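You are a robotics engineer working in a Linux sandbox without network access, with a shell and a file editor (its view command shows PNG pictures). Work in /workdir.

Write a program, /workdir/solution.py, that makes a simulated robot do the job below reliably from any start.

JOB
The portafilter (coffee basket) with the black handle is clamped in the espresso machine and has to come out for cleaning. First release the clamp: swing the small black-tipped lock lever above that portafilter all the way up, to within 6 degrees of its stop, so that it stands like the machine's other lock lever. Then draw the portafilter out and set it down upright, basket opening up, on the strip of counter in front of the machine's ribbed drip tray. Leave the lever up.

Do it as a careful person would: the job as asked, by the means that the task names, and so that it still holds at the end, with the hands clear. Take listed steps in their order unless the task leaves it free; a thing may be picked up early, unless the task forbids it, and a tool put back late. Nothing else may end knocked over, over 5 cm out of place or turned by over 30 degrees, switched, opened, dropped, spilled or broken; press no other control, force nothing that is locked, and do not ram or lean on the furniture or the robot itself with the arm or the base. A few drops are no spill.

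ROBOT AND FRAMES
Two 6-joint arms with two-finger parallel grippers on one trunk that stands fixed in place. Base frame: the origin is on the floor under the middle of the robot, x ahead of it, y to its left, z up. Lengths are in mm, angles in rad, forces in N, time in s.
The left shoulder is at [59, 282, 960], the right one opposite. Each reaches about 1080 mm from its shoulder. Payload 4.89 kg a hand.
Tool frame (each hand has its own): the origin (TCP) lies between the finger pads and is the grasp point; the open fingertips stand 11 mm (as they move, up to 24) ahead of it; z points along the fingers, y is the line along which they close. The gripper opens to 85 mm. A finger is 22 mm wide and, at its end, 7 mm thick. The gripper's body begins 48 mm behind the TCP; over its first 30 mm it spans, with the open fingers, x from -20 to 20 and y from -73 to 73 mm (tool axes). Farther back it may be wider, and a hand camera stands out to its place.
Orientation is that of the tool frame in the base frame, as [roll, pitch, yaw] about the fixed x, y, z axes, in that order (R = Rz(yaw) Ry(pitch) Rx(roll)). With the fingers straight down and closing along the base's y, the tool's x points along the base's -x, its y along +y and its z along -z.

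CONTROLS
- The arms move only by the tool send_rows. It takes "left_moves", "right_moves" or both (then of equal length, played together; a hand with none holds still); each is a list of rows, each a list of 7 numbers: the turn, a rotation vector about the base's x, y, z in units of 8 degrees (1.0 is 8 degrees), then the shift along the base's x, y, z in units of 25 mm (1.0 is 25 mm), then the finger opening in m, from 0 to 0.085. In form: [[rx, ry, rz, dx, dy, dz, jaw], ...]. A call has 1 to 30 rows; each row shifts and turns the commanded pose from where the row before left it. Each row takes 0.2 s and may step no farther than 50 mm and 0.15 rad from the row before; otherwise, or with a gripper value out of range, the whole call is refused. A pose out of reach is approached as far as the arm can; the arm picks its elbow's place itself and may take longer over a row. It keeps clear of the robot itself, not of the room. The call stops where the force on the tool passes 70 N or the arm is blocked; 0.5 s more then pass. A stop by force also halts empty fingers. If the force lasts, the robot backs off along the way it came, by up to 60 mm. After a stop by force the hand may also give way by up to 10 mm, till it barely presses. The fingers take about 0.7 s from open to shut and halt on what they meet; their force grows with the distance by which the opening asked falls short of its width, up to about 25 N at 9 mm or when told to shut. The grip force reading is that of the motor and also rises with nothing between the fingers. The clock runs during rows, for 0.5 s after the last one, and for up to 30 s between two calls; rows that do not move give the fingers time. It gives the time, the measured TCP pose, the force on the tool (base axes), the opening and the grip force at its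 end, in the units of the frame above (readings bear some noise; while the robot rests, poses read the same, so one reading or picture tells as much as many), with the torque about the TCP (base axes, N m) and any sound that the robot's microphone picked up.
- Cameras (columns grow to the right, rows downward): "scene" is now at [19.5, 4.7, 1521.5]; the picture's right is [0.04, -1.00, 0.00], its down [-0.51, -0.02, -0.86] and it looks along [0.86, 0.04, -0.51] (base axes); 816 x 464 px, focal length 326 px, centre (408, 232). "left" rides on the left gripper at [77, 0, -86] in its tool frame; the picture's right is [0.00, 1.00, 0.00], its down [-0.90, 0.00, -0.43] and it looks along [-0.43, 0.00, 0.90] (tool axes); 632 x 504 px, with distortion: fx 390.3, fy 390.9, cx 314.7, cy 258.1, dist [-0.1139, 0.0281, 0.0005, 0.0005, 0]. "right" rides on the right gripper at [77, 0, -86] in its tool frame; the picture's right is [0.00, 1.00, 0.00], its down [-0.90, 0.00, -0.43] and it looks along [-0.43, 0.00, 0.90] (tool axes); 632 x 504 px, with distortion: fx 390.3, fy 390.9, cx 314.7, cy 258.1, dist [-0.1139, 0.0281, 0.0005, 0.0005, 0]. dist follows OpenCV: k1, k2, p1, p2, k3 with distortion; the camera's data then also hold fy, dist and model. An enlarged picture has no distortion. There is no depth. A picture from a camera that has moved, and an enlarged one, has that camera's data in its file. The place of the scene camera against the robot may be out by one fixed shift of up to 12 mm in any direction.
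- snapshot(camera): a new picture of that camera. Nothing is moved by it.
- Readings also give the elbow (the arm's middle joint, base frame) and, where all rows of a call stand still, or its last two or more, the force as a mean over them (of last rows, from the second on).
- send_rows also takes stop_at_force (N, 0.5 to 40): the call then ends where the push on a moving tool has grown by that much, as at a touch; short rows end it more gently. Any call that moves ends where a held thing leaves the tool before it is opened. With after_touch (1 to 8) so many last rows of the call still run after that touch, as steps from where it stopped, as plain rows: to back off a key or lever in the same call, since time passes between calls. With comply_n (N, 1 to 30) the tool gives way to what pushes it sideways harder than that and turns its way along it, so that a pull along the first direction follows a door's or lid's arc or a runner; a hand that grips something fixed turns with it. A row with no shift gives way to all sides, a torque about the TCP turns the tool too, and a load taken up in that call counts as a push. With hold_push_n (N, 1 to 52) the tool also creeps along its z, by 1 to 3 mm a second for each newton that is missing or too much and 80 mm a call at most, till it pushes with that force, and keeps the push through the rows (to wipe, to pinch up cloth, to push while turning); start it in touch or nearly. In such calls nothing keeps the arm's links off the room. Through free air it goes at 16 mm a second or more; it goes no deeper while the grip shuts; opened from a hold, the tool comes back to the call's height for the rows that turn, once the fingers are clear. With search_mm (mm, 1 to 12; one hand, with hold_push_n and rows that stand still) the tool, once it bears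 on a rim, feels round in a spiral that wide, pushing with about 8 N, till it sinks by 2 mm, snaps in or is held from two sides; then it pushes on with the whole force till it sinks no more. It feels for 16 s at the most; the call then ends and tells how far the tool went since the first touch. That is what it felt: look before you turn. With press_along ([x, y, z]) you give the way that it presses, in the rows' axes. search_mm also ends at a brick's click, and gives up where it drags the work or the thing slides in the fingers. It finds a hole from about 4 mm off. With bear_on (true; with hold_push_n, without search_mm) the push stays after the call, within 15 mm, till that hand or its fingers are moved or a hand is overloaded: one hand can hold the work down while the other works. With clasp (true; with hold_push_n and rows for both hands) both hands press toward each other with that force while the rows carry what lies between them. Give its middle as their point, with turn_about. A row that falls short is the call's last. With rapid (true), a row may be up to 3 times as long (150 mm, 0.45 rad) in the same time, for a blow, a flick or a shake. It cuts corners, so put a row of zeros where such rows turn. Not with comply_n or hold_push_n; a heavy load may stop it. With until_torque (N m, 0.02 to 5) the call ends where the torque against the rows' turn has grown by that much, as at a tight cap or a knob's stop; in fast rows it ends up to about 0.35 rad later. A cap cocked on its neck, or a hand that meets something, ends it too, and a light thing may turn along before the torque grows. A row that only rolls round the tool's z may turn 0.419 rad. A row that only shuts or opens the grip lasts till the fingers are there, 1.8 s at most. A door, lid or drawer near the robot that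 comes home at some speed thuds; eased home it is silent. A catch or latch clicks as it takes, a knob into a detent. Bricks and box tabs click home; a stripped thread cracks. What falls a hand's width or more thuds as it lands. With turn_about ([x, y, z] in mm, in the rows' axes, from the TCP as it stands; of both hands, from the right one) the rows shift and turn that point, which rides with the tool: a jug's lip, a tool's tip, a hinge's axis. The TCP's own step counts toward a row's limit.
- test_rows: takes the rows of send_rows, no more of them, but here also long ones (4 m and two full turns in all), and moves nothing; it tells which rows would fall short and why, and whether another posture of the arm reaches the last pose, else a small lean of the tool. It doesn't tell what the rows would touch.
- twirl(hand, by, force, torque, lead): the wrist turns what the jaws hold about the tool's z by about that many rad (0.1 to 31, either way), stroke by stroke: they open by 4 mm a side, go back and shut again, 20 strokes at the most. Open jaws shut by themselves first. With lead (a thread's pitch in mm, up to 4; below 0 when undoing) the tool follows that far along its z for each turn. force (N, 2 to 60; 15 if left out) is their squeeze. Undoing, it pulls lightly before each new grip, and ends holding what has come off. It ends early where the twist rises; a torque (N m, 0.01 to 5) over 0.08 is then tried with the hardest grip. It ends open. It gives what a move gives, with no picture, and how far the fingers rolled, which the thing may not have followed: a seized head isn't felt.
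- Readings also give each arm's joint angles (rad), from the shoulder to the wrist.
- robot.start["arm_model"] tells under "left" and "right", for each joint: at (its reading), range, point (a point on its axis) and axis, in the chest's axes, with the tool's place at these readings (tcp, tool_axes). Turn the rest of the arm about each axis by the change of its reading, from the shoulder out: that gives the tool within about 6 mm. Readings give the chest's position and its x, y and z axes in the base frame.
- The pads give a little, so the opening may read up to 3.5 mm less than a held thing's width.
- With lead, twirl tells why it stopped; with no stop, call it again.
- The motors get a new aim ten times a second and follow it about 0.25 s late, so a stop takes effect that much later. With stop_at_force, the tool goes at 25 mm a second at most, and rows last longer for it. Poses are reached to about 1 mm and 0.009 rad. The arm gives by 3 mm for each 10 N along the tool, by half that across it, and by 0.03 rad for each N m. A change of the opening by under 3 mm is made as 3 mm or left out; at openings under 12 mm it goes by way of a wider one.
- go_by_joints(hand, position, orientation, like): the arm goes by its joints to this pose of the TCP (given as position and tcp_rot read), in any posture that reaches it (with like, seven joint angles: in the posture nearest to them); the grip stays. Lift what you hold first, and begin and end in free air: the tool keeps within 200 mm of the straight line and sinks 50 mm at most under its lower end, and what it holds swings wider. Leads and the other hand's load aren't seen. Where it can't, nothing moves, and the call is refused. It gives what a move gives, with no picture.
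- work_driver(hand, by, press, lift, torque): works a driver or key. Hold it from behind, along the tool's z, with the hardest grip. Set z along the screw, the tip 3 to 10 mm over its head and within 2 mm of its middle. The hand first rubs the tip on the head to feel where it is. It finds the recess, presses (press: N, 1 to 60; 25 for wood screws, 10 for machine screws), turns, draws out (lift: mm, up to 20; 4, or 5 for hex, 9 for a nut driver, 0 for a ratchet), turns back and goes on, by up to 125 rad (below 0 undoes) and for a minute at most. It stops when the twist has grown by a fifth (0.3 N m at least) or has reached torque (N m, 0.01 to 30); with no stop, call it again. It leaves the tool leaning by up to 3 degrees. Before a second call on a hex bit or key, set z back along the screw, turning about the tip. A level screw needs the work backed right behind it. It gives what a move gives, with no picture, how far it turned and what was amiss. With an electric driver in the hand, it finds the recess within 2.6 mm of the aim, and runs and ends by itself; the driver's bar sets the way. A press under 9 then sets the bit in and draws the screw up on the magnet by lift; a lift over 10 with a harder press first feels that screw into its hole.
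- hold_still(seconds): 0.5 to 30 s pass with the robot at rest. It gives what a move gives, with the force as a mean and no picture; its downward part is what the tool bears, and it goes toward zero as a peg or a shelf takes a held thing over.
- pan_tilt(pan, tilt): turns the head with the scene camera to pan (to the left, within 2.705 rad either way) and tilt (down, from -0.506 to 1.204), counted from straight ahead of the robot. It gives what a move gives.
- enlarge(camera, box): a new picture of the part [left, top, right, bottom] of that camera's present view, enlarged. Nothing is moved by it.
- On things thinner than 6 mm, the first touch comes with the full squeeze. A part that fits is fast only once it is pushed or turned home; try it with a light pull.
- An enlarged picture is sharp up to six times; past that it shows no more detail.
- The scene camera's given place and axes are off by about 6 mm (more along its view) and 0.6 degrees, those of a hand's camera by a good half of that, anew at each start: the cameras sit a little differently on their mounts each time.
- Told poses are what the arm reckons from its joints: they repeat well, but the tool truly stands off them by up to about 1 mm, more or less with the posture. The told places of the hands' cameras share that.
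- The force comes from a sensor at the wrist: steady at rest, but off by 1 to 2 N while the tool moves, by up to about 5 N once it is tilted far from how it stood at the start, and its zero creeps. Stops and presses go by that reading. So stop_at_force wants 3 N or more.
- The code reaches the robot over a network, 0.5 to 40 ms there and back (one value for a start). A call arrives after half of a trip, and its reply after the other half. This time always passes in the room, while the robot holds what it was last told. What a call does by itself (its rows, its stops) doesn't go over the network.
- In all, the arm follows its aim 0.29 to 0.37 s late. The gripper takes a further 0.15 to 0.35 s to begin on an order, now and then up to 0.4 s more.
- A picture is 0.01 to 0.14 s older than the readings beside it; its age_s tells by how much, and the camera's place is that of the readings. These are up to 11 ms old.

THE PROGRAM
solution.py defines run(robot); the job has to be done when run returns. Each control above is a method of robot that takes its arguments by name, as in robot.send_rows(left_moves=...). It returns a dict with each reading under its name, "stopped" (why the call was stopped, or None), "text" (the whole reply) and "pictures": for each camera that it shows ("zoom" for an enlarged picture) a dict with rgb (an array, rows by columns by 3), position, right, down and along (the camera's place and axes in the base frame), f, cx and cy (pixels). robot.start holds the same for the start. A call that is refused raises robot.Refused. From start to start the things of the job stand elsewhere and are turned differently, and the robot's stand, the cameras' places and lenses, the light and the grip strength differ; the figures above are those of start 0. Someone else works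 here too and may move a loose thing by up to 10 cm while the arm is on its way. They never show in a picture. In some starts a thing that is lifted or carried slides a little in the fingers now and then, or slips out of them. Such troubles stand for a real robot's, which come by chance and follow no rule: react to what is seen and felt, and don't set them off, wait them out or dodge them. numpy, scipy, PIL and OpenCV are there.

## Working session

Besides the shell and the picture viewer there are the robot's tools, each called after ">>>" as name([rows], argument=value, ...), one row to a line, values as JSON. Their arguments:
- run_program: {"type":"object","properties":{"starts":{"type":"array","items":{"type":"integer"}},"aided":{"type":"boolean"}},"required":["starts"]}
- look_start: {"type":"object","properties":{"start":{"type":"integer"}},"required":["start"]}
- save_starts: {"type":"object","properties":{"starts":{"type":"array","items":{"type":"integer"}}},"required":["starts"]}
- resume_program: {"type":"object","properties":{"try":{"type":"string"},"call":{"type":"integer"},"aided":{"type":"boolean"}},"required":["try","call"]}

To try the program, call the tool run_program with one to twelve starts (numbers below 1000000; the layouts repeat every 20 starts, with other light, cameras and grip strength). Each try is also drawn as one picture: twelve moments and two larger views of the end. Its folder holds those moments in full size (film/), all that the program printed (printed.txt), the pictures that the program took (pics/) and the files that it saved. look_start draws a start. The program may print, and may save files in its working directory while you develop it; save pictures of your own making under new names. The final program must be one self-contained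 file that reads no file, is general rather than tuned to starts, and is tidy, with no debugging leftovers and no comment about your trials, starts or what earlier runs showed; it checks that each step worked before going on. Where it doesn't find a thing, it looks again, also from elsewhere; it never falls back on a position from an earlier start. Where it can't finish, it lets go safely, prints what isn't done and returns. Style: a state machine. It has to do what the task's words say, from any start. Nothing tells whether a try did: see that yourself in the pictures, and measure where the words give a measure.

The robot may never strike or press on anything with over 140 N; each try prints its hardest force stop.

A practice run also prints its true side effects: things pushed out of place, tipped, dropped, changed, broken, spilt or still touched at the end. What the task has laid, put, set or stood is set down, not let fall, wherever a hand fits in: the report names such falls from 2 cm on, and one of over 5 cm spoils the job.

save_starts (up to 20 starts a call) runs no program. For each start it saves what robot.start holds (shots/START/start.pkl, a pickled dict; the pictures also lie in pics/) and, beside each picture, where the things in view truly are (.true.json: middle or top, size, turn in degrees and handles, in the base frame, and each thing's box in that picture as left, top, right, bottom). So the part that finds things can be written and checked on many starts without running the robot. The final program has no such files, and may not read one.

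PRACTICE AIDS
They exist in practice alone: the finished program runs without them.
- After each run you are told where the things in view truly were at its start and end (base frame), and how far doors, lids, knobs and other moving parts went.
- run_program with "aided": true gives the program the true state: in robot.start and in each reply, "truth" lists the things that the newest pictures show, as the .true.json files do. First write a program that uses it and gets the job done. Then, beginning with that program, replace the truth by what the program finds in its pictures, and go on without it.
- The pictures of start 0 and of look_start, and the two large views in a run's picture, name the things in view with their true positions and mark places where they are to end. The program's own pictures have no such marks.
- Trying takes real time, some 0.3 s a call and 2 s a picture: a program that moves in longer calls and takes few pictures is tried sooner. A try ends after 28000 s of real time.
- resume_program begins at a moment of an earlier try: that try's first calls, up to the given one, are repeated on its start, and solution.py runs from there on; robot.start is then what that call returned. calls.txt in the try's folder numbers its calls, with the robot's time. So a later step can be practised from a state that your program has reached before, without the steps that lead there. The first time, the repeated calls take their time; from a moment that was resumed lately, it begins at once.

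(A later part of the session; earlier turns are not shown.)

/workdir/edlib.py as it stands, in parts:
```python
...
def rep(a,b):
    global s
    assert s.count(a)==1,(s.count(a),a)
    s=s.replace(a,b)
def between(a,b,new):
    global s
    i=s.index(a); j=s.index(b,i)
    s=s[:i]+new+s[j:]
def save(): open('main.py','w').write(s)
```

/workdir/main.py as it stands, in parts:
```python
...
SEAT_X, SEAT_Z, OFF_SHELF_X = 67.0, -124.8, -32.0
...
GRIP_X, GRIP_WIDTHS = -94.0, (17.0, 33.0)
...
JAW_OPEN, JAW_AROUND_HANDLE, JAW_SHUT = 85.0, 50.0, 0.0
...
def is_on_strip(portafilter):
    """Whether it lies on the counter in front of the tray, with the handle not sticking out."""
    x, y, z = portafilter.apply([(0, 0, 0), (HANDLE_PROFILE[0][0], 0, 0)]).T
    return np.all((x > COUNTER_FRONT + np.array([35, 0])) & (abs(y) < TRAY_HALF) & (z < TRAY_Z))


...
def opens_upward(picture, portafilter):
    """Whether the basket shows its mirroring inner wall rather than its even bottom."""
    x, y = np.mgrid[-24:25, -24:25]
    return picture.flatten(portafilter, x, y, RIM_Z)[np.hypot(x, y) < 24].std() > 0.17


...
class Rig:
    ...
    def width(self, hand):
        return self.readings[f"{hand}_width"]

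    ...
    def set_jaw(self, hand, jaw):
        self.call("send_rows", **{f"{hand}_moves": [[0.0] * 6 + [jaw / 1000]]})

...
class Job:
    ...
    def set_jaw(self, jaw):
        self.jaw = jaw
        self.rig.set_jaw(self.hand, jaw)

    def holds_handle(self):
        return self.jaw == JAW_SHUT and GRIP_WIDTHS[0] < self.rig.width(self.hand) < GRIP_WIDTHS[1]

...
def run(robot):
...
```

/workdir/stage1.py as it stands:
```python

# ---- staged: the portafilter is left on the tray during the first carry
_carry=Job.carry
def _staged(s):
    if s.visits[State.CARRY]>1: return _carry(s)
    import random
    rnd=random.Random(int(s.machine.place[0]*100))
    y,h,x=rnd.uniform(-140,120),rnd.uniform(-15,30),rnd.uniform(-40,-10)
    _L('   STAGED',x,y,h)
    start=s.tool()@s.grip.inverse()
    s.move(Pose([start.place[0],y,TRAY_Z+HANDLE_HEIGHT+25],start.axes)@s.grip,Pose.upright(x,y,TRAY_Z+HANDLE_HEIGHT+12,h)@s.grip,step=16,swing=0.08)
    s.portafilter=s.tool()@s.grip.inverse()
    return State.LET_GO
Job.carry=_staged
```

>>> resume_program(try="027_start91", call=25, aided=true)

```text
start 91: the program ran to its end; ended at 69 s after 18 calls; force stops 0; side effects: none; picture: runs/028_start91/film.png
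truly, at the start (base frame, mm): right group lock lever middle [677.0, -15.0, 1287.0], turned to 55.0 degrees (shut 0.0, open 55.0); black portafilter middle [731.0, -15.0, 1187.0], turned -90.0 degrees; coffee station edge top [565.0, 130.0, 980.0], turned -90.0 degrees; steam wand middle [678.0, -170.0, 1370.0], slid to 0.0 (shut 0.0, open 105.0); left group lock lever middle [674.0, 235.0, 1336.0], turned to 0.0 degrees (shut 0.0, open 55.0); steam knob middle [715.0, -170.0, 1395.0], turned to 0.0 degrees (shut 0.0, open 90.0); right flush key middle [721.0, -48.0, 1390.0], slid to -0.0 (shut 0.0, open 4.0); left flush key middle [721.0, 202.0, 1390.0], slid to -0.0 (shut 0.0, open 4.0); right long key middle [721.0, -15.0, 1390.0], slid to -0.0 (shut 0.0, open 4.0); left long key middle [721.0, 235.0, 1390.0], slid to -0.0 (shut 0.0, open 4.0); right short key middle [721.0, 18.0, 1390.0], slid to -0.0 (shut 0.0, open 4.0); left short key middle [721.0, 268.0, 1390.0], slid to -0.0 (shut 0.0, open 4.0); espresso cup middle [799.0, -105.0, 1486.0], turned 180.0 degrees; hot water knob middle [716.0, 390.0, 1395.0], turned to 0.0 degrees (shut 0.0, open 90.0); cappuccino cup middle [799.0, 170.0, 1491.0], turned 180.0 degrees; espresso cup middle [799.0, -18.0, 1486.0], turned 180.0 degrees
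truly, at the end (base frame, mm): right group lock lever middle [674.0, -15.0, 1336.0], turned to 0.0 degrees (shut 0.0, open 55.0); black portafilter middle [526.0, 25.0, 997.0], turned -86.0 degrees; coffee station edge top [565.0, 130.0, 980.0], turned -90.0 degrees; steel milk jug middle [559.0, -226.0, 1030.0], turned 20.0 degrees; right group piston middle [790.0, -15.0, 1234.0], slid to 0.0 (shut 0.0, open 28.0); steam wand middle [678.0, -170.0, 1370.0], slid to 0.0 (shut 0.0, open 105.0); right long key middle [721.0, -15.0, 1390.0], slid to -0.0 (shut 0.0, open 4.0); right short key middle [721.0, 18.0, 1390.0], slid to -0.0 (shut 0.0, open 4.0); left group lock lever middle [674.0, 235.0, 1336.0], turned to 0.0 degrees (shut 0.0, open 55.0); steam knob middle [715.0, -170.0, 1395.0], turned to 0.0 degrees (shut 0.0, open 90.0); left flush key middle [721.0, 202.0, 1390.0], slid to -0.0 (shut 0.0, open 4.0); left group piston middle [790.0, 235.0, 1234.0], slid to 0.0 (shut 0.0, open 28.0); left long key middle [721.0, 235.0, 1390.0], slid to -0.0 (shut 0.0, open 4.0); left short key middle [721.0, 268.0, 1390.0], slid to -0.0 (shut 0.0, open 4.0); hot water knob middle [716.0, 390.0, 1395.0], turned to 0.0 degrees (shut 0.0, open 90.0); espresso cup middle [799.0, -18.0, 1486.0], turned 180.0 degrees
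truly, parts that move: right group lock lever turns from 0 (shut) to 55 (open) degrees: 55 at the start, -0 to 55 on the way, 0 at the end; steam wand slides from 0 (shut) to 105 (open) mm: 0 at the start, 0 to 0 on the way, 0 at the end; left group lock lever turns from 0 (shut) to 55 (open) degrees: 0 at the start, 0 to 0 on the way, 0 at the end; steam knob turns from 0 (shut) to 90 (open) degrees: 0 at the start, 0 to 0 on the way, 0 at the end; right flush key slides from 0 (shut) to 4 (open) mm: -0 at the start, -0 to -0 on the way, -0 at the end; left flush key slides from 0 (shut) to 4 (open) mm: -0 at the start, -0 to -0 on the way, -0 at the end; right long key slides from 0 (shut) to 4 (open) mm: -0 at the start, -0 to -0 on the way, -0 at the end; left long key slides from 0 (shut) to 4 (open) mm: -0 at the start, -0 to -0 on the way, -0 at the end
start [-106.7  -92.  -232.7] [-1.1, 0.6, -2.6] [0.13, 0.06, -0.17] 25.1 [[650.0, 12.0, 1079.0], 0, [1062.0, 1096.0]]
open [-106.4  -92.1 -231.6] [-1.4, 1.0, -4.8] [0.1, -0.28, -0.2] 50.5 [[649.0, 13.0, 1067.0], 0, [1050.0, 1084.0]]
back 15 [-118.9  -99.4 -232.1] [-0.3, 1.1, -4.2] [0.09, -0.28, -0.23] 50.5 [[639.0, 8.0, 1067.0], 0, [1050.0, 1084.0]]
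back 30 [-133.6 -106.7 -231.7] [-0.7, 1.4, -4.5] [0.09, -0.23, -0.23] 50.5 [[628.0, 3.0, 1067.0], 0, [1050.0, 1084.0]]
back 45 [-145.4 -112.6 -232.2] [-0.9, 1.6, -4.3] [0.08, -0.25, -0.23] 50.5 [[617.0, -1.0, 1067.0], 0, [1050.0, 1084.0]]
back 60 [-159.8 -120.3 -231.9] [-0.5, 1.6, -4.6] [0.12, -0.28, -0.23] 50.5 [[606.0, -7.0, 1067.0], 0, [1050.0, 1084.0]]
back 80 [-177.6 -128.8 -233.5] [-1.0, 1.0, -2.7] [0.07, -0.28, -0.23] 50.5 [[594.0, -12.0, 1066.0], 1, [1048.0, 1084.0]]
hover [-224.6 -129.1 -169.6] [-0.9, 1.3, -3.9] [0.05, -0.29, -0.28] 50.5 [[578.0, -4.0, 1102.0], 24, [1047.0, 1157.0]]
standby [-224.6 -120.4 -139.3] [-0.3, 0.9, -1.8] [0.0, -0.17, -0.12] 50.5 [[526.0, 25.0, 997.0], 0, [980.0, 1013.0]]
standby [-224.6 -120.4 -139.3] [-0.3, 0.9, -1.8] [0.0, -0.17, -0.12] 50.5 [[526.0, 25.0, 997.0], 0, [980.0, 1013.0]]
```

```bash
cd /workdir && grep -h -B2 -A2 'left the tool' runs/*/log.txt runs/*/printed.txt | cut -c1-330 | head -50
```

```text
CARRY
   27 send_rows 56.8 [-151.13 -109.93 -195.42] F [2.1, -0.7, -2.3] M [0.02, 0.2, 0.22] w 24.7 g 25.5   
   28 send_rows 59.2 [-185.69    0.15 -207.22] F [0.8, -0.7, -2.4] M [0.33, -0.19, 0.21] w 0.0 g 19.8 stopped in row 9 (right hand): the held thing left the tool; the commanded pose is now the measured one  
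LET_GO
   29 send_rows 61.8 [-185.59    0.35 -208.62] F [0.6, -0.6, -1.6] M [0.25, -0.12, 0.19] w 50.5 g 0.1   
--
   23 send_rows 46.6 [ -31.26 -124.2  -121.22] F [3.5, 1.8, 4.3] M [-0.22, 0.73, -0.29] w 25.2 g 19.3   
DRAW_OUT
   24 send_rows 51.8 [-131.06 -124.44 -120.62] F [3.5, 1.8, 2.5] M [-0.18, 0.56, -0.25] w 0.0 g 16.4 stopped in row 21 (right hand): the held thing left the tool; the commanded pose is now the measured one  
LET_GO
   25 send_rows 53.3 [-131.26 -124.44 -120.62] F [3.4, 1.6, 2.6] M [-0.17, 0.56, -0.23] w 50.4 g 0.0   
--
29 right t 34.8 p [595.2, -15.3, 1322.7] F [-34.6, -5.3, -57.6] M [0.22, 0.98, -0.41] w 9.1 g 14.6 stop None {"right joints allow a turn about the tool's z of": [2.967, -2.967]} []
   lever -0.0 0.0
 right t 36.5 p [556.1, -15.0, 1324.7] F [0.2, 0.8, 0.9] M [-0.04, 0.18, -0.19] w 8.0 g 0.1 stop stopped in row 6 (right hand): the held thing left the tool; the commanded pose is now the measured one {"right joints allow a turn about the tool's z of": [2.967, -2.967]} []
   lever 0.0
--
None
73.3 [-179.3   -6.8 -277.5] 25.1 25.9 (array([-57.1,   0. ,  -3.9]), 0, [1013.0, 1048.0])
stopped in row 7 (right hand): the held thing left the tool; the commanded pose is now the measured one
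75.3 [-178.7   86.6 -276.1] 0.0 20.7 (array([-86.6, -13.1, -38.4]), 0, [980.0, 1013.0])
76.4 [-178.5   87.2 -281.9] 0.0 20.9 (array([-87.3, -13.2, -32.5]), 0, [980.0, 1013.0])
```

```bash
cd /workdir && cat edlib.py; for d in runs/026_* runs/024_*; do echo $d; grep -A3 '^SET_DOWN' $d/log.txt | grep send_rows | cut -c1-135; done
```

```text
s=open('main.py').read()
def rep(a,b):
    global s
    assert s.count(a)==1,(s.count(a),a)
    s=s.replace(a,b)
def between(a,b,new):
    global s
    i=s.index(a); j=s.index(b,i)
    s=s[:i]+new+s[j:]
def save(): open('main.py','w').write(s)
runs/026_start103
   28 send_rows 67.0 [-252.82  102.74 -304.73] F [0.2, 1.4, -6.4] M [0.69, 0.04, -0.03] w 24.8 g 23.0   
   29 send_rows 69.0 [-253.02  101.84 -312.43] F [-0.5, 1.9, -5.6] M [0.77, -0.38, -0.09] w 24.3 g 22.8 stopped in row 7 (right hand): 
   40 send_rows 90.1 [-186.55   58.54 -300.93] F [-0.7, 1.4, -6.6] M [0.3, -0.07, -0.09] w 25.3 g 23.2   
   41 send_rows 91.8 [-186.76   57.14 -308.83] F [-0.1, 2.2, -5.6] M [0.31, -0.1, -0.1] w 25.3 g 23.2 stopped in row 6 (right hand): th
runs/026_start104
   28 send_rows 66.0 [-252.18  101.69 -304.46] F [0.4, 1.4, 2.3] M [-0.53, 0.38, -0.04] w 25.2 g 43.5   
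   29 send_rows 68.0 [-253.17  102.   -315.56] F [-0.4, 1.0, 6.0] M [-0.27, -0.03, -0.06] w 25.2 g 44.1   
   40 send_rows 90.5 [-187.04   58.   -301.76] F [-0.5, 1.4, -3.0] M [-0.68, 0.17, -0.12] w 25.5 g 43.4   
   41 send_rows 92.5 [-187.44   57.8  -311.66] F [-0.4, 1.3, -0.5] M [-0.62, 0.13, -0.11] w 25.5 g 43.7 stopped in row 7 (right hand): 
runs/026_start105
   28 send_rows 64.2 [-252.03  102.   -305.1 ] F [-2.2, 2.1, -5.5] M [0.45, 0.26, -0.35] w 24.8 g 33.3   
   29 send_rows 66.7 [-252.53  101.91 -314.7 ] F [-2.5, 2.4, -4.5] M [0.5, -0.2, -0.35] w 24.8 g 33.3 stopped in row 7 (right hand): th
   40 send_rows 88.1 [-187.11   58.53 -301.6 ] F [-1.5, 0.9, -8.9] M [0.01, 0.03, -0.18] w 26.5 g 33.4   
   41 send_rows 90.2 [-186.91   58.22 -312.1 ] F [-1.2, 0.7, -6.7] M [0.09, -0.03, -0.19] w 26.5 g 33.4 stopped in row 7 (right hand): 
runs/026_start107
   28 send_rows 64.3 [-252.18  102.37 -305.9 ] F [4.8, -2.8, 4.6] M [-0.9, 0.71, 0.86] w 25.2 g 22.0   
   29 send_rows 66.3 [-253.18  101.97 -315.2 ] F [4.1, -3.9, 7.2] M [-0.81, 0.27, 0.82] w 25.2 g 21.8   
   40 send_rows 87.2 [-186.42   58.2  -299.4 ] F [3.9, -2.4, 2.7] M [-0.74, 0.69, 0.64] w 25.2 g 21.9 stopped in row 2 (right hand): th
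   41 send_rows 88.3 [-187.02   58.3  -299.9 ] F [3.4, -2.5, 1.6] M [-0.62, 0.61, 0.6] w 25.2 g 22.8 stopped in row 3 (right hand): the
   42 send_rows 90.5 [-186.92   57.6  -308.  ] F [3.3, -2.5, 2.9] M [-0.47, 0.63, 0.6] w 25.2 g 21.8 stopped in row 8 (right hand): the
runs/026_start108
   28 send_rows 65.0 [-252.88  101.77 -303.77] F [-2.4, -2.4, 1.4] M [-0.32, 0.4, -0.29] w 24.8 g 44.8   
   29 send_rows 67.4 [-252.98  101.47 -314.77] F [-2.0, -2.1, 2.4] M [-0.28, -0.08, -0.25] w 24.8 g 44.7 stopped in row 8 (right hand):
   40 send_rows 89.7 [-187.24   58.73 -301.67] F [-1.6, -2.1, -3.8] M [-0.36, 0.14, -0.17] w 27.5 g 43.8   
   41 send_rows 91.9 [-186.14   57.73 -313.07] F [-1.3, -1.8, -1.2] M [-0.11, 0.03, -0.13] w 27.5 g 43.1 stopped in row 7 (right hand):
runs/026_start109
   28 send_rows 65.2 [-252.65  101.32 -304.4 ] F [-0.9, -1.0, -2.4] M [0.13, 0.12, 0.01] w 25.3 g 19.9   
   29 send_rows 67.3 [-252.15  101.02 -315.8 ] F [-0.2, -1.8, -0.4] M [0.37, -0.26, 0.02] w 25.3 g 19.6   
   40 send_rows 88.4 [-186.56   57.89 -301.4 ] F [-3.1, -1.5, -1.0] M [0.41, -0.09, -0.02] w 25.3 g 20.0   
   41 send_rows 89.9 [-186.66   56.99 -305.6 ] F [-1.6, -0.7, -2.7] M [0.24, -0.16, -0.05] w 25.3 g 19.6 stopped in row 5 (right hand):
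   42 send_rows 91.2 [-186.96   57.09 -306.5 ] F [-0.8, -0.7, -1.0] M [0.2, -0.16, -0.04] w 25.3 g 19.9 stopped in row 4 (right hand): 
runs/026_start110
   28 send_rows 63.9 [-251.87  101.14 -306.04] F [-4.6, 0.5, 5.6] M [-0.93, 0.6, -0.64] w 25.2 g 38.9   
   29 send_rows 65.6 [-252.87  101.85 -315.14] F [-5.5, -0.4, 7.8] M [-0.73, 0.12, -0.71] w 25.2 g 39.3   
   40 send_rows 85.5 [-186.8    58.3  -301.84] F [-3.6, 0.0, -1.2] M [-0.81, 0.11, -0.45] w 26.5 g 38.1   
   41 send_rows 87.7 [-186.9    57.9  -311.94] F [-3.8, -0.5, 1.2] M [-0.62, 0.03, -0.47] w 26.5 g 38.3 stopped in row 7 (right hand): 
runs/026_start112
   28 send_rows 64.9 [-252.94  101.73 -304.15] F [-1.6, 3.3, -4.5] M [0.42, 0.05, -0.35] w 25.3 g 33.6   
   29 send_rows 67.0 [-252.54  101.43 -315.55] F [-2.8, 2.0, -1.5] M [0.61, -0.4, -0.34] w 25.3 g 33.7   
   40 send_rows 88.8 [-186.67   58.17 -302.05] F [-1.0, 1.8, -8.1] M [-0.07, -0.06, -0.18] w 25.5 g 33.7   
   41 send_rows 90.9 [-186.38   57.67 -311.55] F [-0.7, 3.0, -5.2] M [0.11, -0.14, -0.18] w 25.5 g 33.5 stopped in row 7 (right hand): 
runs/024_start100
   28 send_rows 65.9 [-254.61  110.06 -303.95] F [3.6, 0.9, 1.0] M [-0.38, 0.55, 0.42] w 25.2 g 20.5   
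   29 send_rows 68.2 [-254.21  109.96 -315.85] F [2.2, 0.4, 4.3] M [-0.23, 0.17, 0.43] w 25.2 g 19.6   
   40 send_rows 90.3 [-186.86   57.89 -301.35] F [1.8, -0.2, 2.1] M [0.14, 0.12, 0.27] w 26.7 g 19.0   
   41 send_rows 92.6 [-186.86   57.59 -312.65] F [3.0, 0.8, -1.8] M [-0.28, 0.36, 0.32] w 26.7 g 18.9 stopped in row 7 (right hand): th
runs/024_start70
   28 send_rows 66.1 [-256.03  110.18 -304.49] F [0.2, -1.8, 0.0] M [-0.1, 0.3, 0.24] w 25.1 g 25.8   
   29 send_rows 68.2 [-253.53  110.58 -315.49] F [-2.0, -2.2, 2.4] M [-0.04, -0.28, 0.32] w 24.7 g 25.4   
runs/024_start86
   28 send_rows 64.9 [-254.42  110.6  -304.1 ] F [0.8, 1.3, -3.1] M [0.42, 0.18, -0.08] w 25.2 g 26.3   
   29 send_rows 66.9 [-254.42  110.6  -316.1 ] F [-0.3, 0.4, 0.6] M [0.52, -0.17, -0.11] w 25.2 g 25.8   
   40 send_rows 89.4 [-186.99   58.08 -301.  ] F [1.1, 1.1, -3.7] M [0.4, 0.0, 0.02] w 25.2 g 25.5   
   41 send_rows 91.2 [-186.59   57.08 -308.6 ] F [1.7, 0.1, -4.4] M [0.33, 0.06, 0.08] w 25.2 g 25.4 stopped in row 6 (right hand): the
runs/024_start91
   28 send_rows 64.4 [-255.2   110.06 -305.11] F [0.8, 0.8, -2.0] M [0.03, 0.22, 0.03] w 25.1 g 38.1   
   29 send_rows 66.7 [-254.09  110.46 -315.91] F [0.6, 0.6, 0.4] M [0.17, -0.15, -0.02] w 25.1 g 37.6   
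   40 send_rows 89.7 [-185.77   57.73 -302.41] F [1.6, 0.9, -6.1] M [-0.24, 0.21, 0.13] w 25.8 g 37.8   
   41 send_rows 91.9 [-187.47   57.54 -312.31] F [1.9, 1.2, -4.8] M [-0.12, 0.14, 0.08] w 25.8 g 37.2 stopped in row 7 (right hand): th
```

```bash
cd /workdir && cp main.py main_v4.py && cat > ed2.py <<'EOF'
import edlib as e
e.rep("SEAT_X, SEAT_Z, OFF_SHELF_X = 67.0, -124.8, -32.0","SEAT_X, SEAT_Z, OFF_SHELF_X = 67.0, -124.8, -40.0")
e.rep("JAW_OPEN, JAW_AROUND_HANDLE, JAW_SHUT = 85.0, 50.0, 0.0","JAW_OPEN, JAW_OFF_HANDLE, JAW_AROUND_HANDLE, JAW_EMPTY, JAW_SHUT = 85.0, 70.0, 50.0, 4.0, 0.0")
e.rep("""        return self.jaw == JAW_SHUT and GRIP_WIDTHS[0] < self.rig.width(self.hand) < GRIP_WIDTHS[1]
""","""        return self.jaw == JAW_SHUT and self.rig.width(self.hand) > JAW_EMPTY
""")
e.rep("""            if self.holds_handle():
                return True
            self.set_jaw(opening)""","""            if GRIP_WIDTHS[0] < self.rig.width(self.hand) < GRIP_WIDTHS[1]:
                return True
            self.set_jaw(opening)""")
e.rep('''        """Open the fingers and draw them off the handle."""
        self.set_jaw(JAW_AROUND_HANDLE)
''','''        """Open the fingers so wide that the handle can't lie on one, and draw them off it."""
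        if self.holds_handle():
            self.set_jaw(JAW_OFF_HANDLE)
''')
e.rep("""            if not opens_upward(closer, machine @ found):
                raise""","""            if not opens_upward(closer, machine @ found):
                self.placed = False
                raise""")
e.between("        undone = [] if self.lever_up","\n\ndef run(robot)","""        steps = (("raising the lock lever", self.lever_up),
                 ("drawing the portafilter out", self.portafilter),
                 ("standing it on the strip", self.placed and is_on_strip(self.portafilter)))
        undone = [step for step, done in steps if not done] + ["checking the end state"]
        print(f"Not done: {', '.join(undone)}; {reason}.")
""")
e.save()
EOF
python3 ed2.py && tail -32 main.py && cat main.py devtail.py stage1.py > solution.py
```

```text
            if self.has_room(drawn_back(way[0]), *way):
                self.jaw = JAW_AROUND_HANDLE + abs(twist)
                if is_cradle(self.grip):
                    self.travel(hovering(drawn_back(way[0])))
                return State.CARRY if self.take_handle(way[0]) else State.INSPECT
        raise CannotFinish("the portafilter lies where the hand can't take it")

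    def give_up(self, reason):
        """Put down what is held, free the hand and say what isn't done."""
        try:
            if self.holds_handle():
                tool = self.tool()
                lowest = Pose([*tool.place[:2], COUNTER_Z + HANDLE_HEIGHT], tool.axes)
                self.move(lowest, step=3, stop_at_force=5)
                self.let_go()
        except (CannotFinish, self.rig.robot.Refused) as trouble:
            print(f"The hand isn't clear: {trouble}")
        steps = (("raising the lock lever", self.lever_up),
                 ("drawing the portafilter out", self.portafilter),
                 ("standing it on the strip", self.placed and is_on_strip(self.portafilter)))
        undone = [step for step, done in steps if not done] + ["checking the end state"]
        print(f"Not done: {', '.join(undone)}; {reason}.")


def run(robot):
    job = Job(robot)
    state = State.CLEAR_VIEW
    try:
        while state is not State.DONE:
            state = job.step(state)
    except (CannotFinish, robot.Refused) as reason:
        job.give_up(reason)
```

>>> run_program(starts=[91,95,100,86])

```text
start 91: the program ran to its end; ended at 290 s after 202 calls; force stops 0; side effects: none; picture: runs/029_start91/film.png
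truly, at the start (base frame, mm): right group lock lever middle [677.0, -15.0, 1287.0], turned to 55.0 degrees (shut 0.0, open 55.0); black portafilter middle [731.0, -15.0, 1187.0], turned -90.0 degrees; coffee station edge top [565.0, 130.0, 980.0], turned -90.0 degrees; steam wand middle [678.0, -170.0, 1370.0], slid to 0.0 (shut 0.0, open 105.0); left group lock lever middle [674.0, 235.0, 1336.0], turned to 0.0 degrees (shut 0.0, open 55.0); steam knob middle [715.0, -170.0, 1395.0], turned to 0.0 degrees (shut 0.0, open 90.0); right flush key middle [721.0, -48.0, 1390.0], slid to -0.0 (shut 0.0, open 4.0); left flush key middle [721.0, 202.0, 1390.0], slid to -0.0 (shut 0.0, open 4.0); right long key middle [721.0, -15.0, 1390.0], slid to -0.0 (shut 0.0, open 4.0); left long key middle [721.0, 235.0, 1390.0], slid to -0.0 (shut 0.0, open 4.0); right short key middle [721.0, 18.0, 1390.0], slid to -0.0 (shut 0.0, open 4.0); left short key middle [721.0, 268.0, 1390.0], slid to -0.0 (shut 0.0, open 4.0); espresso cup middle [799.0, -105.0, 1486.0], turned 180.0 degrees; hot water knob middle [716.0, 390.0, 1395.0], turned to 0.0 degrees (shut 0.0, open 90.0); cappuccino cup middle [799.0, 170.0, 1491.0], turned 180.0 degrees; espresso cup middle [799.0, -18.0, 1486.0], turned 180.0 degrees
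truly, at the end (base frame, mm): right group lock lever middle [674.0, -15.0, 1336.0], turned to 0.0 degrees (shut 0.0, open 55.0); black portafilter middle [631.0, 229.0, 1067.0], turned -59.0 degrees; coffee station edge top [565.0, 130.0, 980.0], turned -90.0 degrees; steel milk jug middle [559.0, -226.0, 1030.0], turned 20.0 degrees; right group piston middle [790.0, -15.0, 1234.0], slid to 0.0 (shut 0.0, open 28.0); right long key middle [721.0, -15.0, 1390.0], slid to -0.0 (shut 0.0, open 4.0); steam wand middle [678.0, -170.0, 1370.0], slid to 0.0 (shut 0.0, open 105.0); right short key middle [721.0, 18.0, 1390.0], slid to -0.0 (shut 0.0, open 4.0); left group lock lever middle [674.0, 235.0, 1336.0], turned to 0.0 degrees (shut 0.0, open 55.0); steam knob middle [715.0, -170.0, 1395.0], turned to 0.0 degrees (shut 0.0, open 90.0); left flush key middle [721.0, 202.0, 1390.0], slid to -0.0 (shut 0.0, open 4.0); left group piston middle [790.0, 235.0, 1234.0], slid to 0.0 (shut 0.0, open 28.0); left long key middle [721.0, 235.0, 1390.0], slid to -0.0 (shut 0.0, open 4.0); left short key middle [721.0, 268.0, 1390.0], slid to -0.0 (shut 0.0, open 4.0); hot water knob middle [716.0, 390.0, 1395.0], turned to 0.0 degrees (shut 0.0, open 90.0); espresso cup middle [799.0, -18.0, 1486.0], turned 180.0 degrees
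truly, parts that move: right group lock lever turns from 0 (shut) to 55 (open) degrees: 55 at the start, -0 to 55 on the way, 0 at the end; steam wand slides from 0 (shut) to 105 (open) mm: 0 at the start, 0 to 0 on the way, 0 at the end; left group lock lever turns from 0 (shut) to 55 (open) degrees: 0 at the start, 0 to 0 on the way, 0 at the end; steam knob turns from 0 (shut) to 90 (open) degrees: 0 at the start, 0 to 0 on the way, 0 at the end; right flush key slides from 0 (shut) to 4 (open) mm: -0 at the start, -0 to -0 on the way, -0 at the end; left flush key slides from 0 (shut) to 4 (open) mm: -0 at the start, -0 to -0 on the way, -0 at the end; right long key slides from 0 (shut) to 4 (open) mm: -0 at the start, -0 to -0 on the way, -0 at the end; left long key slides from 0 (shut) to 4 (open) mm: -0 at the start, -0 to -0 on the way, -0 at the end
Not done: standing it on the strip, checking the end state; the step CARRY keeps failing.

start 95: the program ran to its end; ended at 159 s after 88 calls; force stops 0; side effects: none; picture: runs/029_start95/film.png
truly, at the start (base frame, mm): right group lock lever middle [677.0, -115.0, 1287.0], turned to 55.0 degrees (shut 0.0, open 55.0); black portafilter middle [731.0, -115.0, 1187.0], turned -90.0 degrees; coffee station edge top [565.0, 30.0, 980.0], turned -90.0 degrees; left group lock lever middle [674.0, 135.0, 1336.0], turned to 0.0 degrees (shut 0.0, open 55.0); left flush key middle [721.0, 102.0, 1390.0], slid to -0.0 (shut 0.0, open 4.0); left long key middle [721.0, 135.0, 1390.0], slid to -0.0 (shut 0.0, open 4.0); left short key middle [721.0, 168.0, 1390.0], slid to -0.0 (shut 0.0, open 4.0); steam wand middle [678.0, -270.0, 1370.0], slid to 0.0 (shut 0.0, open 105.0);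 hot water knob middle [716.0, 290.0, 1395.0], turned to 0.0 degrees (shut 0.0, open 90.0); steam knob middle [715.0, -270.0, 1395.0], turned to 0.0 degrees (shut 0.0, open 90.0); right flush key middle [721.0, -148.0, 1390.0], slid to -0.0 (shut 0.0, open 4.0); right long key middle [721.0, -115.0, 1390.0], slid to -0.0 (shut 0.0, open 4.0); right short key middle [721.0, -82.0, 1390.0], slid to -0.0 (shut 0.0, open 4.0); cappuccino cup middle [799.0, 70.0, 1491.0], turned 180.0 degrees; cappuccino cup middle [799.0, 185.0, 1491.0], turned 180.0 degrees
truly, at the end (base frame, mm): right group lock lever middle [674.0, -115.0, 1336.0], turned to 0.0 degrees (shut 0.0, open 55.0); black portafilter middle [553.0, 105.0, 997.0], turned -24.0 degrees; coffee station edge top [565.0, 30.0, 980.0], turned -90.0 degrees; steel milk jug middle [559.0, -326.0, 1030.0], turned 20.0 degrees; steam wand middle [678.0, -270.0, 1370.0], slid to 0.0 (shut 0.0, open 105.0); steam knob middle [715.0, -270.0, 1395.0], turned to 0.0 degrees (shut 0.0, open 90.0); right flush key middle [721.0, -148.0, 1390.0], slid to -0.0 (shut 0.0, open 4.0); grinder single dose key middle [785.0, -492.0, 1260.0], slid to -0.0 (shut 0.0, open 4.0); wooden portafilter middle [670.0, -521.0, 997.0], turned -15.0 degrees; right long key middle [721.0, -115.0, 1390.0], slid to -0.0 (shut 0.0, open 4.0); right group piston middle [790.0, -115.0, 1234.0], slid to 0.0 (shut 0.0, open 28.0); grinder double dose key middle [785.0, -548.0, 1260.0], slid to -0.0 (shut 0.0, open 4.0); right short key middle [721.0, -82.0, 1390.0], slid to -0.0 (shut 0.0, open 4.0); espresso cup middle [799.0, -205.0, 1486.0], turned 180.0 degrees; bean hopper gate middle [839.0, -520.0, 1376.0], slid to 35.0 (shut 0.0, open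 35.0); power switch of the coffee grinder middle [848.0, -540.0, 1040.0], turned to 90.0 degrees (shut 0.0, open 90.0)
truly, parts that move: right group lock lever turns from 0 (shut) to 55 (open) degrees: 55 at the start, -0 to 55 on the way, 0 at the end; left group lock lever turns from 0 (shut) to 55 (open) degrees: 0 at the start, 0 to 0 on the way, 0 at the end; left flush key slides from 0 (shut) to 4 (open) mm: -0 at the start, -0 to -0 on the way, -0 at the end; left long key slides from 0 (shut) to 4 (open) mm: -0 at the start, -0 to -0 on the way, -0 at the end; left short key slides from 0 (shut) to 4 (open) mm: -0 at the start, -0 to -0 on the way, -0 at the end; steam wand slides from 0 (shut) to 105 (open) mm: 0 at the start, 0 to 0 on the way, 0 at the end; hot water knob turns from 0 (shut) to 90 (open) degrees: 0 at the start, 0 to 0 on the way, 0 at the end; steam knob turns from 0 (shut) to 90 (open) degrees: 0 at the start, 0 to 0 on the way, 0 at the end

start 100: the program ran to its end; ended at 300 s after 202 calls; force stops 0; side effects: none; picture: runs/029_start100/film.png
truly, at the start (base frame, mm): right group lock lever middle [627.0, -115.0, 1287.0], turned to 55.0 degrees (shut 0.0, open 55.0); black portafilter middle [681.0, -115.0, 1187.0], turned -90.0 degrees; coffee station edge top [515.0, 30.0, 980.0], turned -90.0 degrees; left group lock lever middle [624.0, 135.0, 1336.0], turned to 0.0 degrees (shut 0.0, open 55.0); hot water knob middle [665.0, 290.0, 1395.0], turned to 0.0 degrees (shut 0.0, open 90.0); left short key middle [671.0, 168.0, 1390.0], slid to -0.0 (shut 0.0, open 4.0); left long key middle [671.0, 135.0, 1390.0], slid to -0.0 (shut 0.0, open 4.0); left group piston middle [740.0, 135.0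, 1234.0], slid to 0.0 (shut 0.0, open 28.0); left flush key middle [671.0, 102.0, 1390.0], slid to -0.0 (shut 0.0, open 4.0); steam wand middle [628.0, -270.0, 1370.0], slid to 0.0 (shut 0.0, open 105.0); cappuccino cup middle [749.0, 300.0, 1491.0], turned -180.0 degrees; steam knob middle [665.0, -270.0, 1395.0], turned to 0.0 degrees (shut 0.0, open 90.0); cappuccino cup middle [749.0, 185.0, 1491.0], turned -180.0 degrees; right flush key middle [671.0, -148.0, 1390.0], slid to -0.0 (shut 0.0, open 4.0); right long key middle [671.0, -115.0, 1390.0], slid to -0.0 (shut 0.0, open 4.0); right short key middle [671.0, -82.0, 1390.0], slid to -0.0 (shut 0.0, open 4.0)
truly, at the end (base frame, mm): right group lock lever middle [624.0, -115.0, 1336.0], turned to 0.0 degrees (shut 0.0, open 55.0); black portafilter middle [581.0, 130.0, 1067.0], turned -59.0 degrees; coffee station edge top [515.0, 30.0, 980.0], turned -90.0 degrees; steel milk jug middle [509.0, -326.0, 1030.0], turned 20.0 degrees; right group piston middle [740.0, -115.0, 1234.0], slid to 0.0 (shut 0.0, open 28.0); steam wand middle [628.0, -270.0, 1370.0], slid to 0.0 (shut 0.0, open 105.0); right long key middle [671.0, -115.0, 1390.0], slid to -0.0 (shut 0.0, open 4.0); right short key middle [671.0, -82.0, 1390.0], slid to -0.0 (shut 0.0, open 4.0); right flush key middle [671.0, -148.0, 1390.0], slid to -0.0 (shut 0.0, open 4.0); left group lock lever middle [624.0, 135.0, 1336.0], turned to 0.0 degrees (shut 0.0, open 55.0); steam knob middle [665.0, -270.0, 1395.0], turned to 0.0 degrees (shut 0.0, open 90.0); left flush key middle [671.0, 102.0, 1390.0], slid to -0.0 (shut 0.0, open 4.0); left group piston middle [740.0, 135.0, 1234.0], slid to 0.0 (shut 0.0, open 28.0); left long key middle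 [671.0, 135.0, 1390.0], slid to -0.0 (shut 0.0, open 4.0); hot water knob middle [665.0, 290.0, 1395.0], turned to 0.0 degrees (shut 0.0, open 90.0); left short key middle [671.0, 168.0, 1390.0], slid to -0.0 (shut 0.0, open 4.0)
truly, parts that move: right group lock lever turns from 0 (shut) to 55 (open) degrees: 55 at the start, -0 to 55 on the way, 0 at the end; left group lock lever turns from 0 (shut) to 55 (open) degrees: 0 at the start, 0 to 0 on the way, 0 at the end; hot water knob turns from 0 (shut) to 90 (open) degrees: 0 at the start, 0 to 0 on the way, 0 at the end; left short key slides from 0 (shut) to 4 (open) mm: -0 at the start, -0 to -0 on the way, -0 at the end; left long key slides from 0 (shut) to 4 (open) mm: -0 at the start, -0 to -0 on the way, -0 at the end; left group piston slides from 0 (shut) to 28 (open) mm: 0 at the start, 0 to 0 on the way, 0 at the end; left flush key slides from 0 (shut) to 4 (open) mm: -0 at the start, -0 to -0 on the way, -0 at the end; steam wand slides from 0 (shut) to 105 (open) mm: 0 at the start, 0 to 0 on the way, 0 at the end
Not done: standing it on the strip, checking the end state; the step CARRY keeps failing.

start 86: the program ran to its end; ended at 297 s after 203 calls; force stops 0; side effects: none; picture: runs/029_start86/film.png
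truly, at the start (base frame, mm): right group lock lever middle [577.0, -115.0, 1287.0], turned to 55.0 degrees (shut 0.0, open 55.0); black portafilter middle [631.0, -115.0, 1187.0], turned -90.0 degrees; coffee station edge top [465.0, 30.0, 980.0], turned -90.0 degrees; left group lock lever middle [574.0, 135.0, 1336.0], turned to 0.0 degrees (shut 0.0, open 55.0); hot water knob middle [616.0, 290.0, 1395.0], turned to 0.0 degrees (shut 0.0, open 90.0); left short key middle [621.0, 168.0, 1390.0], slid to -0.0 (shut 0.0, open 4.0); left group piston middle [690.0, 135.0, 1234.0], slid to 0.0 (shut 0.0, open 28.0); left long key middle [621.0, 135.0, 1390.0], slid to -0.0 (shut 0.0, open 4.0); left flush key middle [621.0, 102.0, 1390.0], slid to -0.0 (shut 0.0, open 4.0); steam wand middle [578.0, -270.0, 1370.0], slid to 0.0 (shut 0.0, open 105.0); right flush key middle [621.0, -148.0, 1390.0], slid to -0.0 (shut 0.0, open 4.0); steam knob middle [615.0, -270.0, 1395.0], turned to 0.0 degrees (shut 0.0, open 90.0); right long key middle [621.0, -115.0, 1390.0], slid to -0.0 (shut 0.0, open 4.0); right short key middle [621.0, -82.0, 1390.0], slid to -0.0 (shut 0.0, open 4.0); cappuccino cup middle [699.0, 300.0, 1491.0], turned 180.0 degrees; cappuccino cup middle [699.0, 185.0, 1491.0], turned 180.0 degrees
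truly, at the end (base frame, mm): right group lock lever middle [574.0, -115.0, 1336.0], turned to 0.0 degrees (shut 0.0, open 55.0); black portafilter middle [530.0, 128.0, 1067.0], turned -60.0 degrees; coffee station edge top [465.0, 30.0, 980.0], turned -90.0 degrees; steel milk jug middle [459.0, -326.0, 1030.0], turned 20.0 degrees; right group piston middle [690.0, -115.0, 1234.0], slid to 0.0 (shut 0.0, open 28.0); steam wand middle [578.0, -270.0, 1370.0], slid to 0.0 (shut 0.0, open 105.0); right long key middle [621.0, -115.0, 1390.0], slid to -0.0 (shut 0.0, open 4.0); right short key middle [621.0, -82.0, 1390.0], slid to -0.0 (shut 0.0, open 4.0); right flush key middle [621.0, -148.0, 1390.0], slid to -0.0 (shut 0.0, open 4.0); left group lock lever middle [574.0, 135.0, 1336.0], turned to 0.0 degrees (shut 0.0, open 55.0); steam knob middle [615.0, -270.0, 1395.0], turned to 0.0 degrees (shut 0.0, open 90.0); hot water knob middle [616.0, 290.0, 1395.0], turned to 0.0 degrees (shut 0.0, open 90.0); left flush key middle [621.0, 102.0, 1390.0], slid to -0.0 (shut 0.0, open 4.0); left group piston middle [690.0, 135.0, 1234.0], slid to 0.0 (shut 0.0, open 28.0); left long key middle [621.0, 135.0, 1390.0], slid to -0.0 (shut 0.0, open 4.0); left short key middle [621.0, 168.0, 1390.0], slid to -0.0 (shut 0.0, open 4.0)
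truly, parts that move: right group lock lever turns from 0 (shut) to 55 (open) degrees: 55 at the start, -0 to 55 on the way, 0 at the end; left group lock lever turns from 0 (shut) to 55 (open) degrees: 0 at the start, 0 to 0 on the way, 0 at the end; hot water knob turns from 0 (shut) to 90 (open) degrees: 0 at the start, 0 to 0 on the way, 0 at the end; left short key slides from 0 (shut) to 4 (open) mm: -0 at the start, -0 to -0 on the way, -0 at the end; left group piston slides from 0 (shut) to 28 (open) mm: 0 at the start, 0 to 0 on the way, 0 at the end; left long key slides from 0 (shut) to 4 (open) mm: -0 at the start, -0 to -0 on the way, -0 at the end; left flush key slides from 0 (shut) to 4 (open) mm: -0 at the start, -0 to -0 on the way, -0 at the end; steam wand slides from 0 (shut) to 105 (open) mm: 0 at the start, 0 to 0 on the way, 0 at the end
Not done: standing it on the strip, checking the end state; the step CARRY keeps failing.
```

```bash
cd /workdir && sed -n '/^DRAW_OUT/,$p' runs/029_start100/log.txt | cut -c1-170 | sed -n 1,60p; sed -n 45,66p runs/029_start100/calls.txt; echo; sed -n 50,60p runs/029_start91/calls.txt;  echo; sed -n 50,60p runs/029_start86/calls.txt
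```

```text
DRAW_OUT
   24 send_rows 53.6 [-132.99 -125.37 -124.42] F [4.4, 2.0, -0.9] M [-0.29, 0.77, 0.11] w 25.2 g 20.0   
CARRY
   STAGED -10.858503161266675 -124.34135372618748 -13.234870057741059
   25 send_rows 57.1 [-102.36 -102.5  -233.02] F [4.7, 2.1, 3.3] M [-0.22, 0.89, -0.03] w 25.2 g 19.8   
LET_GO
   26 send_rows 59.6 [-102.16 -102.5  -233.12] F [4.3, 1.7, 3.3] M [-0.28, 0.51, -0.02] w 70.8 g 0.1   
   27 send_rows 61.9 [-176.29 -132.01 -234.12] F [4.7, 1.9, 3.6] M [-0.28, 0.55, 0.0] w 70.8 g 0.1   
   28 send_rows 63.4 [-225.59 -132.65 -170.32] F [4.8, 1.8, 3.1] M [-0.25, 0.5, -0.03] w 70.8 g 0.2   
   29 send_rows 67.2 [-225.48 -120.75 -140.12] F [1.9, 1.9, 1.0] M [-0.26, 0.32, -0.12] w 70.8 g 0.0   
CHECK_LEVER
   30 send_rows 69.5 [-190.01 -150.     25.48] F [4.9, 1.9, 3.2] M [-0.2, 0.53, -0.19] w 85.2 g 0.1   
      fit_lever (np.float64(24.157507120825173), np.float64(0.9117647058823529)) 0.0s
INSPECT
   32 send_rows 73.5 [-215.13 -329.47  -89.62] F [2.1, 1.7, 2.2] M [-0.26, 0.47, -0.16] w 85.2 g 0.1   
   33 pan_tilt 74.5 [-215.43 -329.37  -89.62] F [2.2, 1.8, 2.4] M [-0.27, 0.49, -0.17] w 85.2 g 0.1   
      search_panel (Pose([ 670.05    1.6  1316.  ],0.8), 0.8903752565383911) 1.4s
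      fit_panel (Pose([ 681.59    3.68 1314.4 ],-0.8), np.float64(0.9261904761904762)) 0.0s
        best search_portafilter [(Pose([  -7.7  -123.32 -245.94],-11.7), 0.95), (Pose([-136.26 -100.87 -314.98],171.6), 0.56), (Pose([  95.61 -159.98 -246.01],-24.8), 0.4
      search_portafilter Pose([  -7.7  -123.32 -245.94],-11.7) 0.4s
      opens_upward True 0.0s
PICK_UP
   37 send_rows 79.5 [-164.54  -90.93 -174.62] F [2.9, 2.5, 3.1] M [-0.15, 0.57, -0.41] w 85.2 g 0.1   
        best search_portafilter [(Pose([ -11.07 -122.8  -245.96],-13.3), 0.94), (Pose([ -89.78  -89.32 -246.  ],176.9), 0.52), (Pose([ -84.55 -168.18 -246.08],3.0), 0.5)]
      search_portafilter Pose([ -11.07 -122.8  -245.96],-13.3) 0.4s
   39 send_rows 81.0 [-135.35  -93.66 -194.42] F [2.4, 2.0, 3.4] M [-0.11, 0.58, -0.34] w 50.4 g 0.0   
   40 send_rows 84.1 [-109.05  -99.19 -242.72] F [2.1, 2.0, 2.8] M [-0.13, 0.49, -0.34] w 50.4 g 0.1   
   41 send_rows 86.2 [-109.05  -99.29 -242.52] F [2.7, 1.9, 3.4] M [-0.09, 0.54, -0.37] w 26.4 g 18.7   
CARRY
   42 send_rows 87.1 [-109.15  -99.39 -229.32] F [3.1, 2.3, -0.8] M [-0.08, 0.82, -0.4] w 25.2 g 19.7   
   43 send_rows 90.4 [-128.12   97.83 -226.42] F [3.6, 1.4, 0.0] M [-0.33, 0.44, -0.15] w 25.2 g 19.3   
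SET_DOWN
   44 send_rows 91.5 [-128.52   98.13 -232.62] F [2.5, 0.9, 2.1] M [-0.24, 0.46, -0.04] w 25.2 g 19.8   
   45 send_rows 93.4 [-129.12   97.93 -239.82] F [3.2, 2.2, 2.3] M [-0.38, 0.65, -0.03] w 25.2 g 19.6 stopped in row 7 (right hand): the force on the tool changed by as m
LET_GO
   46 send_rows 94.9 [-128.12   98.53 -240.22] F [3.3, 1.9, 1.9] M [-0.31, 0.47, 0.0] w 70.5 g 0.0   
   47 send_rows 96.8 [-152.13   84.76 -192.12] F [3.4, 1.9, 1.0] M [-0.25, 0.4, -0.03] w 70.5 g 0.1   
   48 send_rows 99.3 [-225.63   84.75 -169.92] F [2.9, 1.8, 2.2] M [-0.31, 0.5, -0.03] w 70.5 g 0.3   
PICK_UP
   49 send_rows 101.6 [-177.95   67.99 -173.82] F [3.3, 1.4, 2.3] M [-0.33, 0.52, 0.06] w 85.2 g 0.1   
        best search_portafilter [(Pose([ -41.71  150.32 -245.96],30.8), 0.96), (Pose([-163.79   61.58 -314.99],-144.0), 0.53), (Pose([-165.59  -67.82 -314.97],-141.3), 0.
      search_portafilter Pose([ -41.71  150.32 -245.96],30.8) 0.4s
   51 send_rows 103.8 [-152.13   85.16 -195.42] F [3.3, 2.1, 2.3] M [-0.36, 0.53, -0.02] w 50.4 g 0.1   
   52 send_rows 106.7 [-127.02   98.43 -242.82] F [3.0, 2.2, 2.3] M [-0.36, 0.51, -0.03] w 50.4 g 0.2   
   53 send_rows 108.9 [-127.22   98.33 -242.82] F [2.5, 1.7, 2.3] M [-0.33, 0.54, 0.0] w 27.3 g 19.0   
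CARRY
   54 send_rows 109.9 [-127.32   98.23 -228.82] F [3.2, 2.2, -1.8] M [-0.49, 0.68, -0.11] w 27.3 g 19.0   
   55 send_rows 110.8 [-128.02   97.83 -227.92] F [3.4, 2.0, -2.4] M [-0.41, 0.6, -0.05] w 27.3 g 18.6   
SET_DOWN
   56 send_rows 111.8 [-128.92   97.83 -230.72] F [3.0, 1.6, 2.8] M [-0.09, 0.11, 0.0] w 27.3 g 18.5   
   57 send_rows 114.1 [-128.82   98.33 -243.52] F [3.1, 1.7, 2.6] M [-0.33, 0.56, 0.11] w 25.2 g 19.5 stopped in row 8 (right hand): the force on the tool changed by as m
LET_GO
   58 send_rows 115.8 [-128.32   98.33 -243.42] F [3.3, 1.8, 2.1] M [-0.33, 0.52, 0.03] w 70.5 g 0.0   
   59 send_rows 117.7 [-151.73   84.46 -195.32] F [3.4, 2.4, 2.1] M [-0.36, 0.51, -0.06] w 70.8 g 0.1   
   60 send_rows 119.2 [-224.53   84.44 -170.22] F [2.7, 1.8, 2.8] M [-0.35, 0.55, -0.01] w 70.8 g 0.1   
PICK_UP
   61 send_rows 120.6 [-179.55   67.09 -174.02] F [2.9, 1.6, 1.8] M [-0.31, 0.46, 0.02] w 85.2 g 0.0   
        best search_portafilter [(Pose([ -42.32  150.23 -245.95],31.1), 0.97), (Pose([-163.4    60.28 -314.94],-143.4), 0.53), (Pose([-171.91  -71.61 -314.98],-141.5), 0.
      search_portafilter Pose([ -42.32  150.23 -245.95],31.1) 0.3s
   63 send_rows 122.1 [-152.03   84.26 -194.72] F [2.8, 2.0, 2.0] M [-0.33, 0.45, -0.04] w 50.4 g 0.1   
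45 90.4 s send_rows
46 91.5 s send_rows
47 93.4 s send_rows
48 94.9 s send_rows
49 96.8 s send_rows
50 99.3 s send_rows
51 99.3 s test_rows
52 101.6 s send_rows
53 101.6 s snapshot
54 102.0 s test_rows
55 103.8 s send_rows
56 106.7 s send_rows
57 108.9 s send_rows
58 109.9 s send_rows
59 110.8 s send_rows
60 111.8 s send_rows
61 114.1 s send_rows
62 115.8 s send_rows
63 117.7 s send_rows
64 119.2 s send_rows
65 119.2 s test_rows
66 120.6 s send_rows

50 96.2 s send_rows
51 96.2 s test_rows
52 97.4 s send_rows
53 97.4 s snapshot
54 97.8 s test_rows
55 99.4 s send_rows
56 102.3 s send_rows
57 104.1 s send_rows
58 105.1 s send_rows
59 105.9 s send_rows
60 106.9 s send_rows

50 98.4 s send_rows
51 98.4 s test_rows
52 99.7 s send_rows
53 99.7 s snapshot
54 100.2 s test_rows
55 101.2 s send_rows
56 104.1 s send_rows
57 106.0 s send_rows
58 106.8 s send_rows
59 107.7 s send_rows
60 108.7 s send_rows
```

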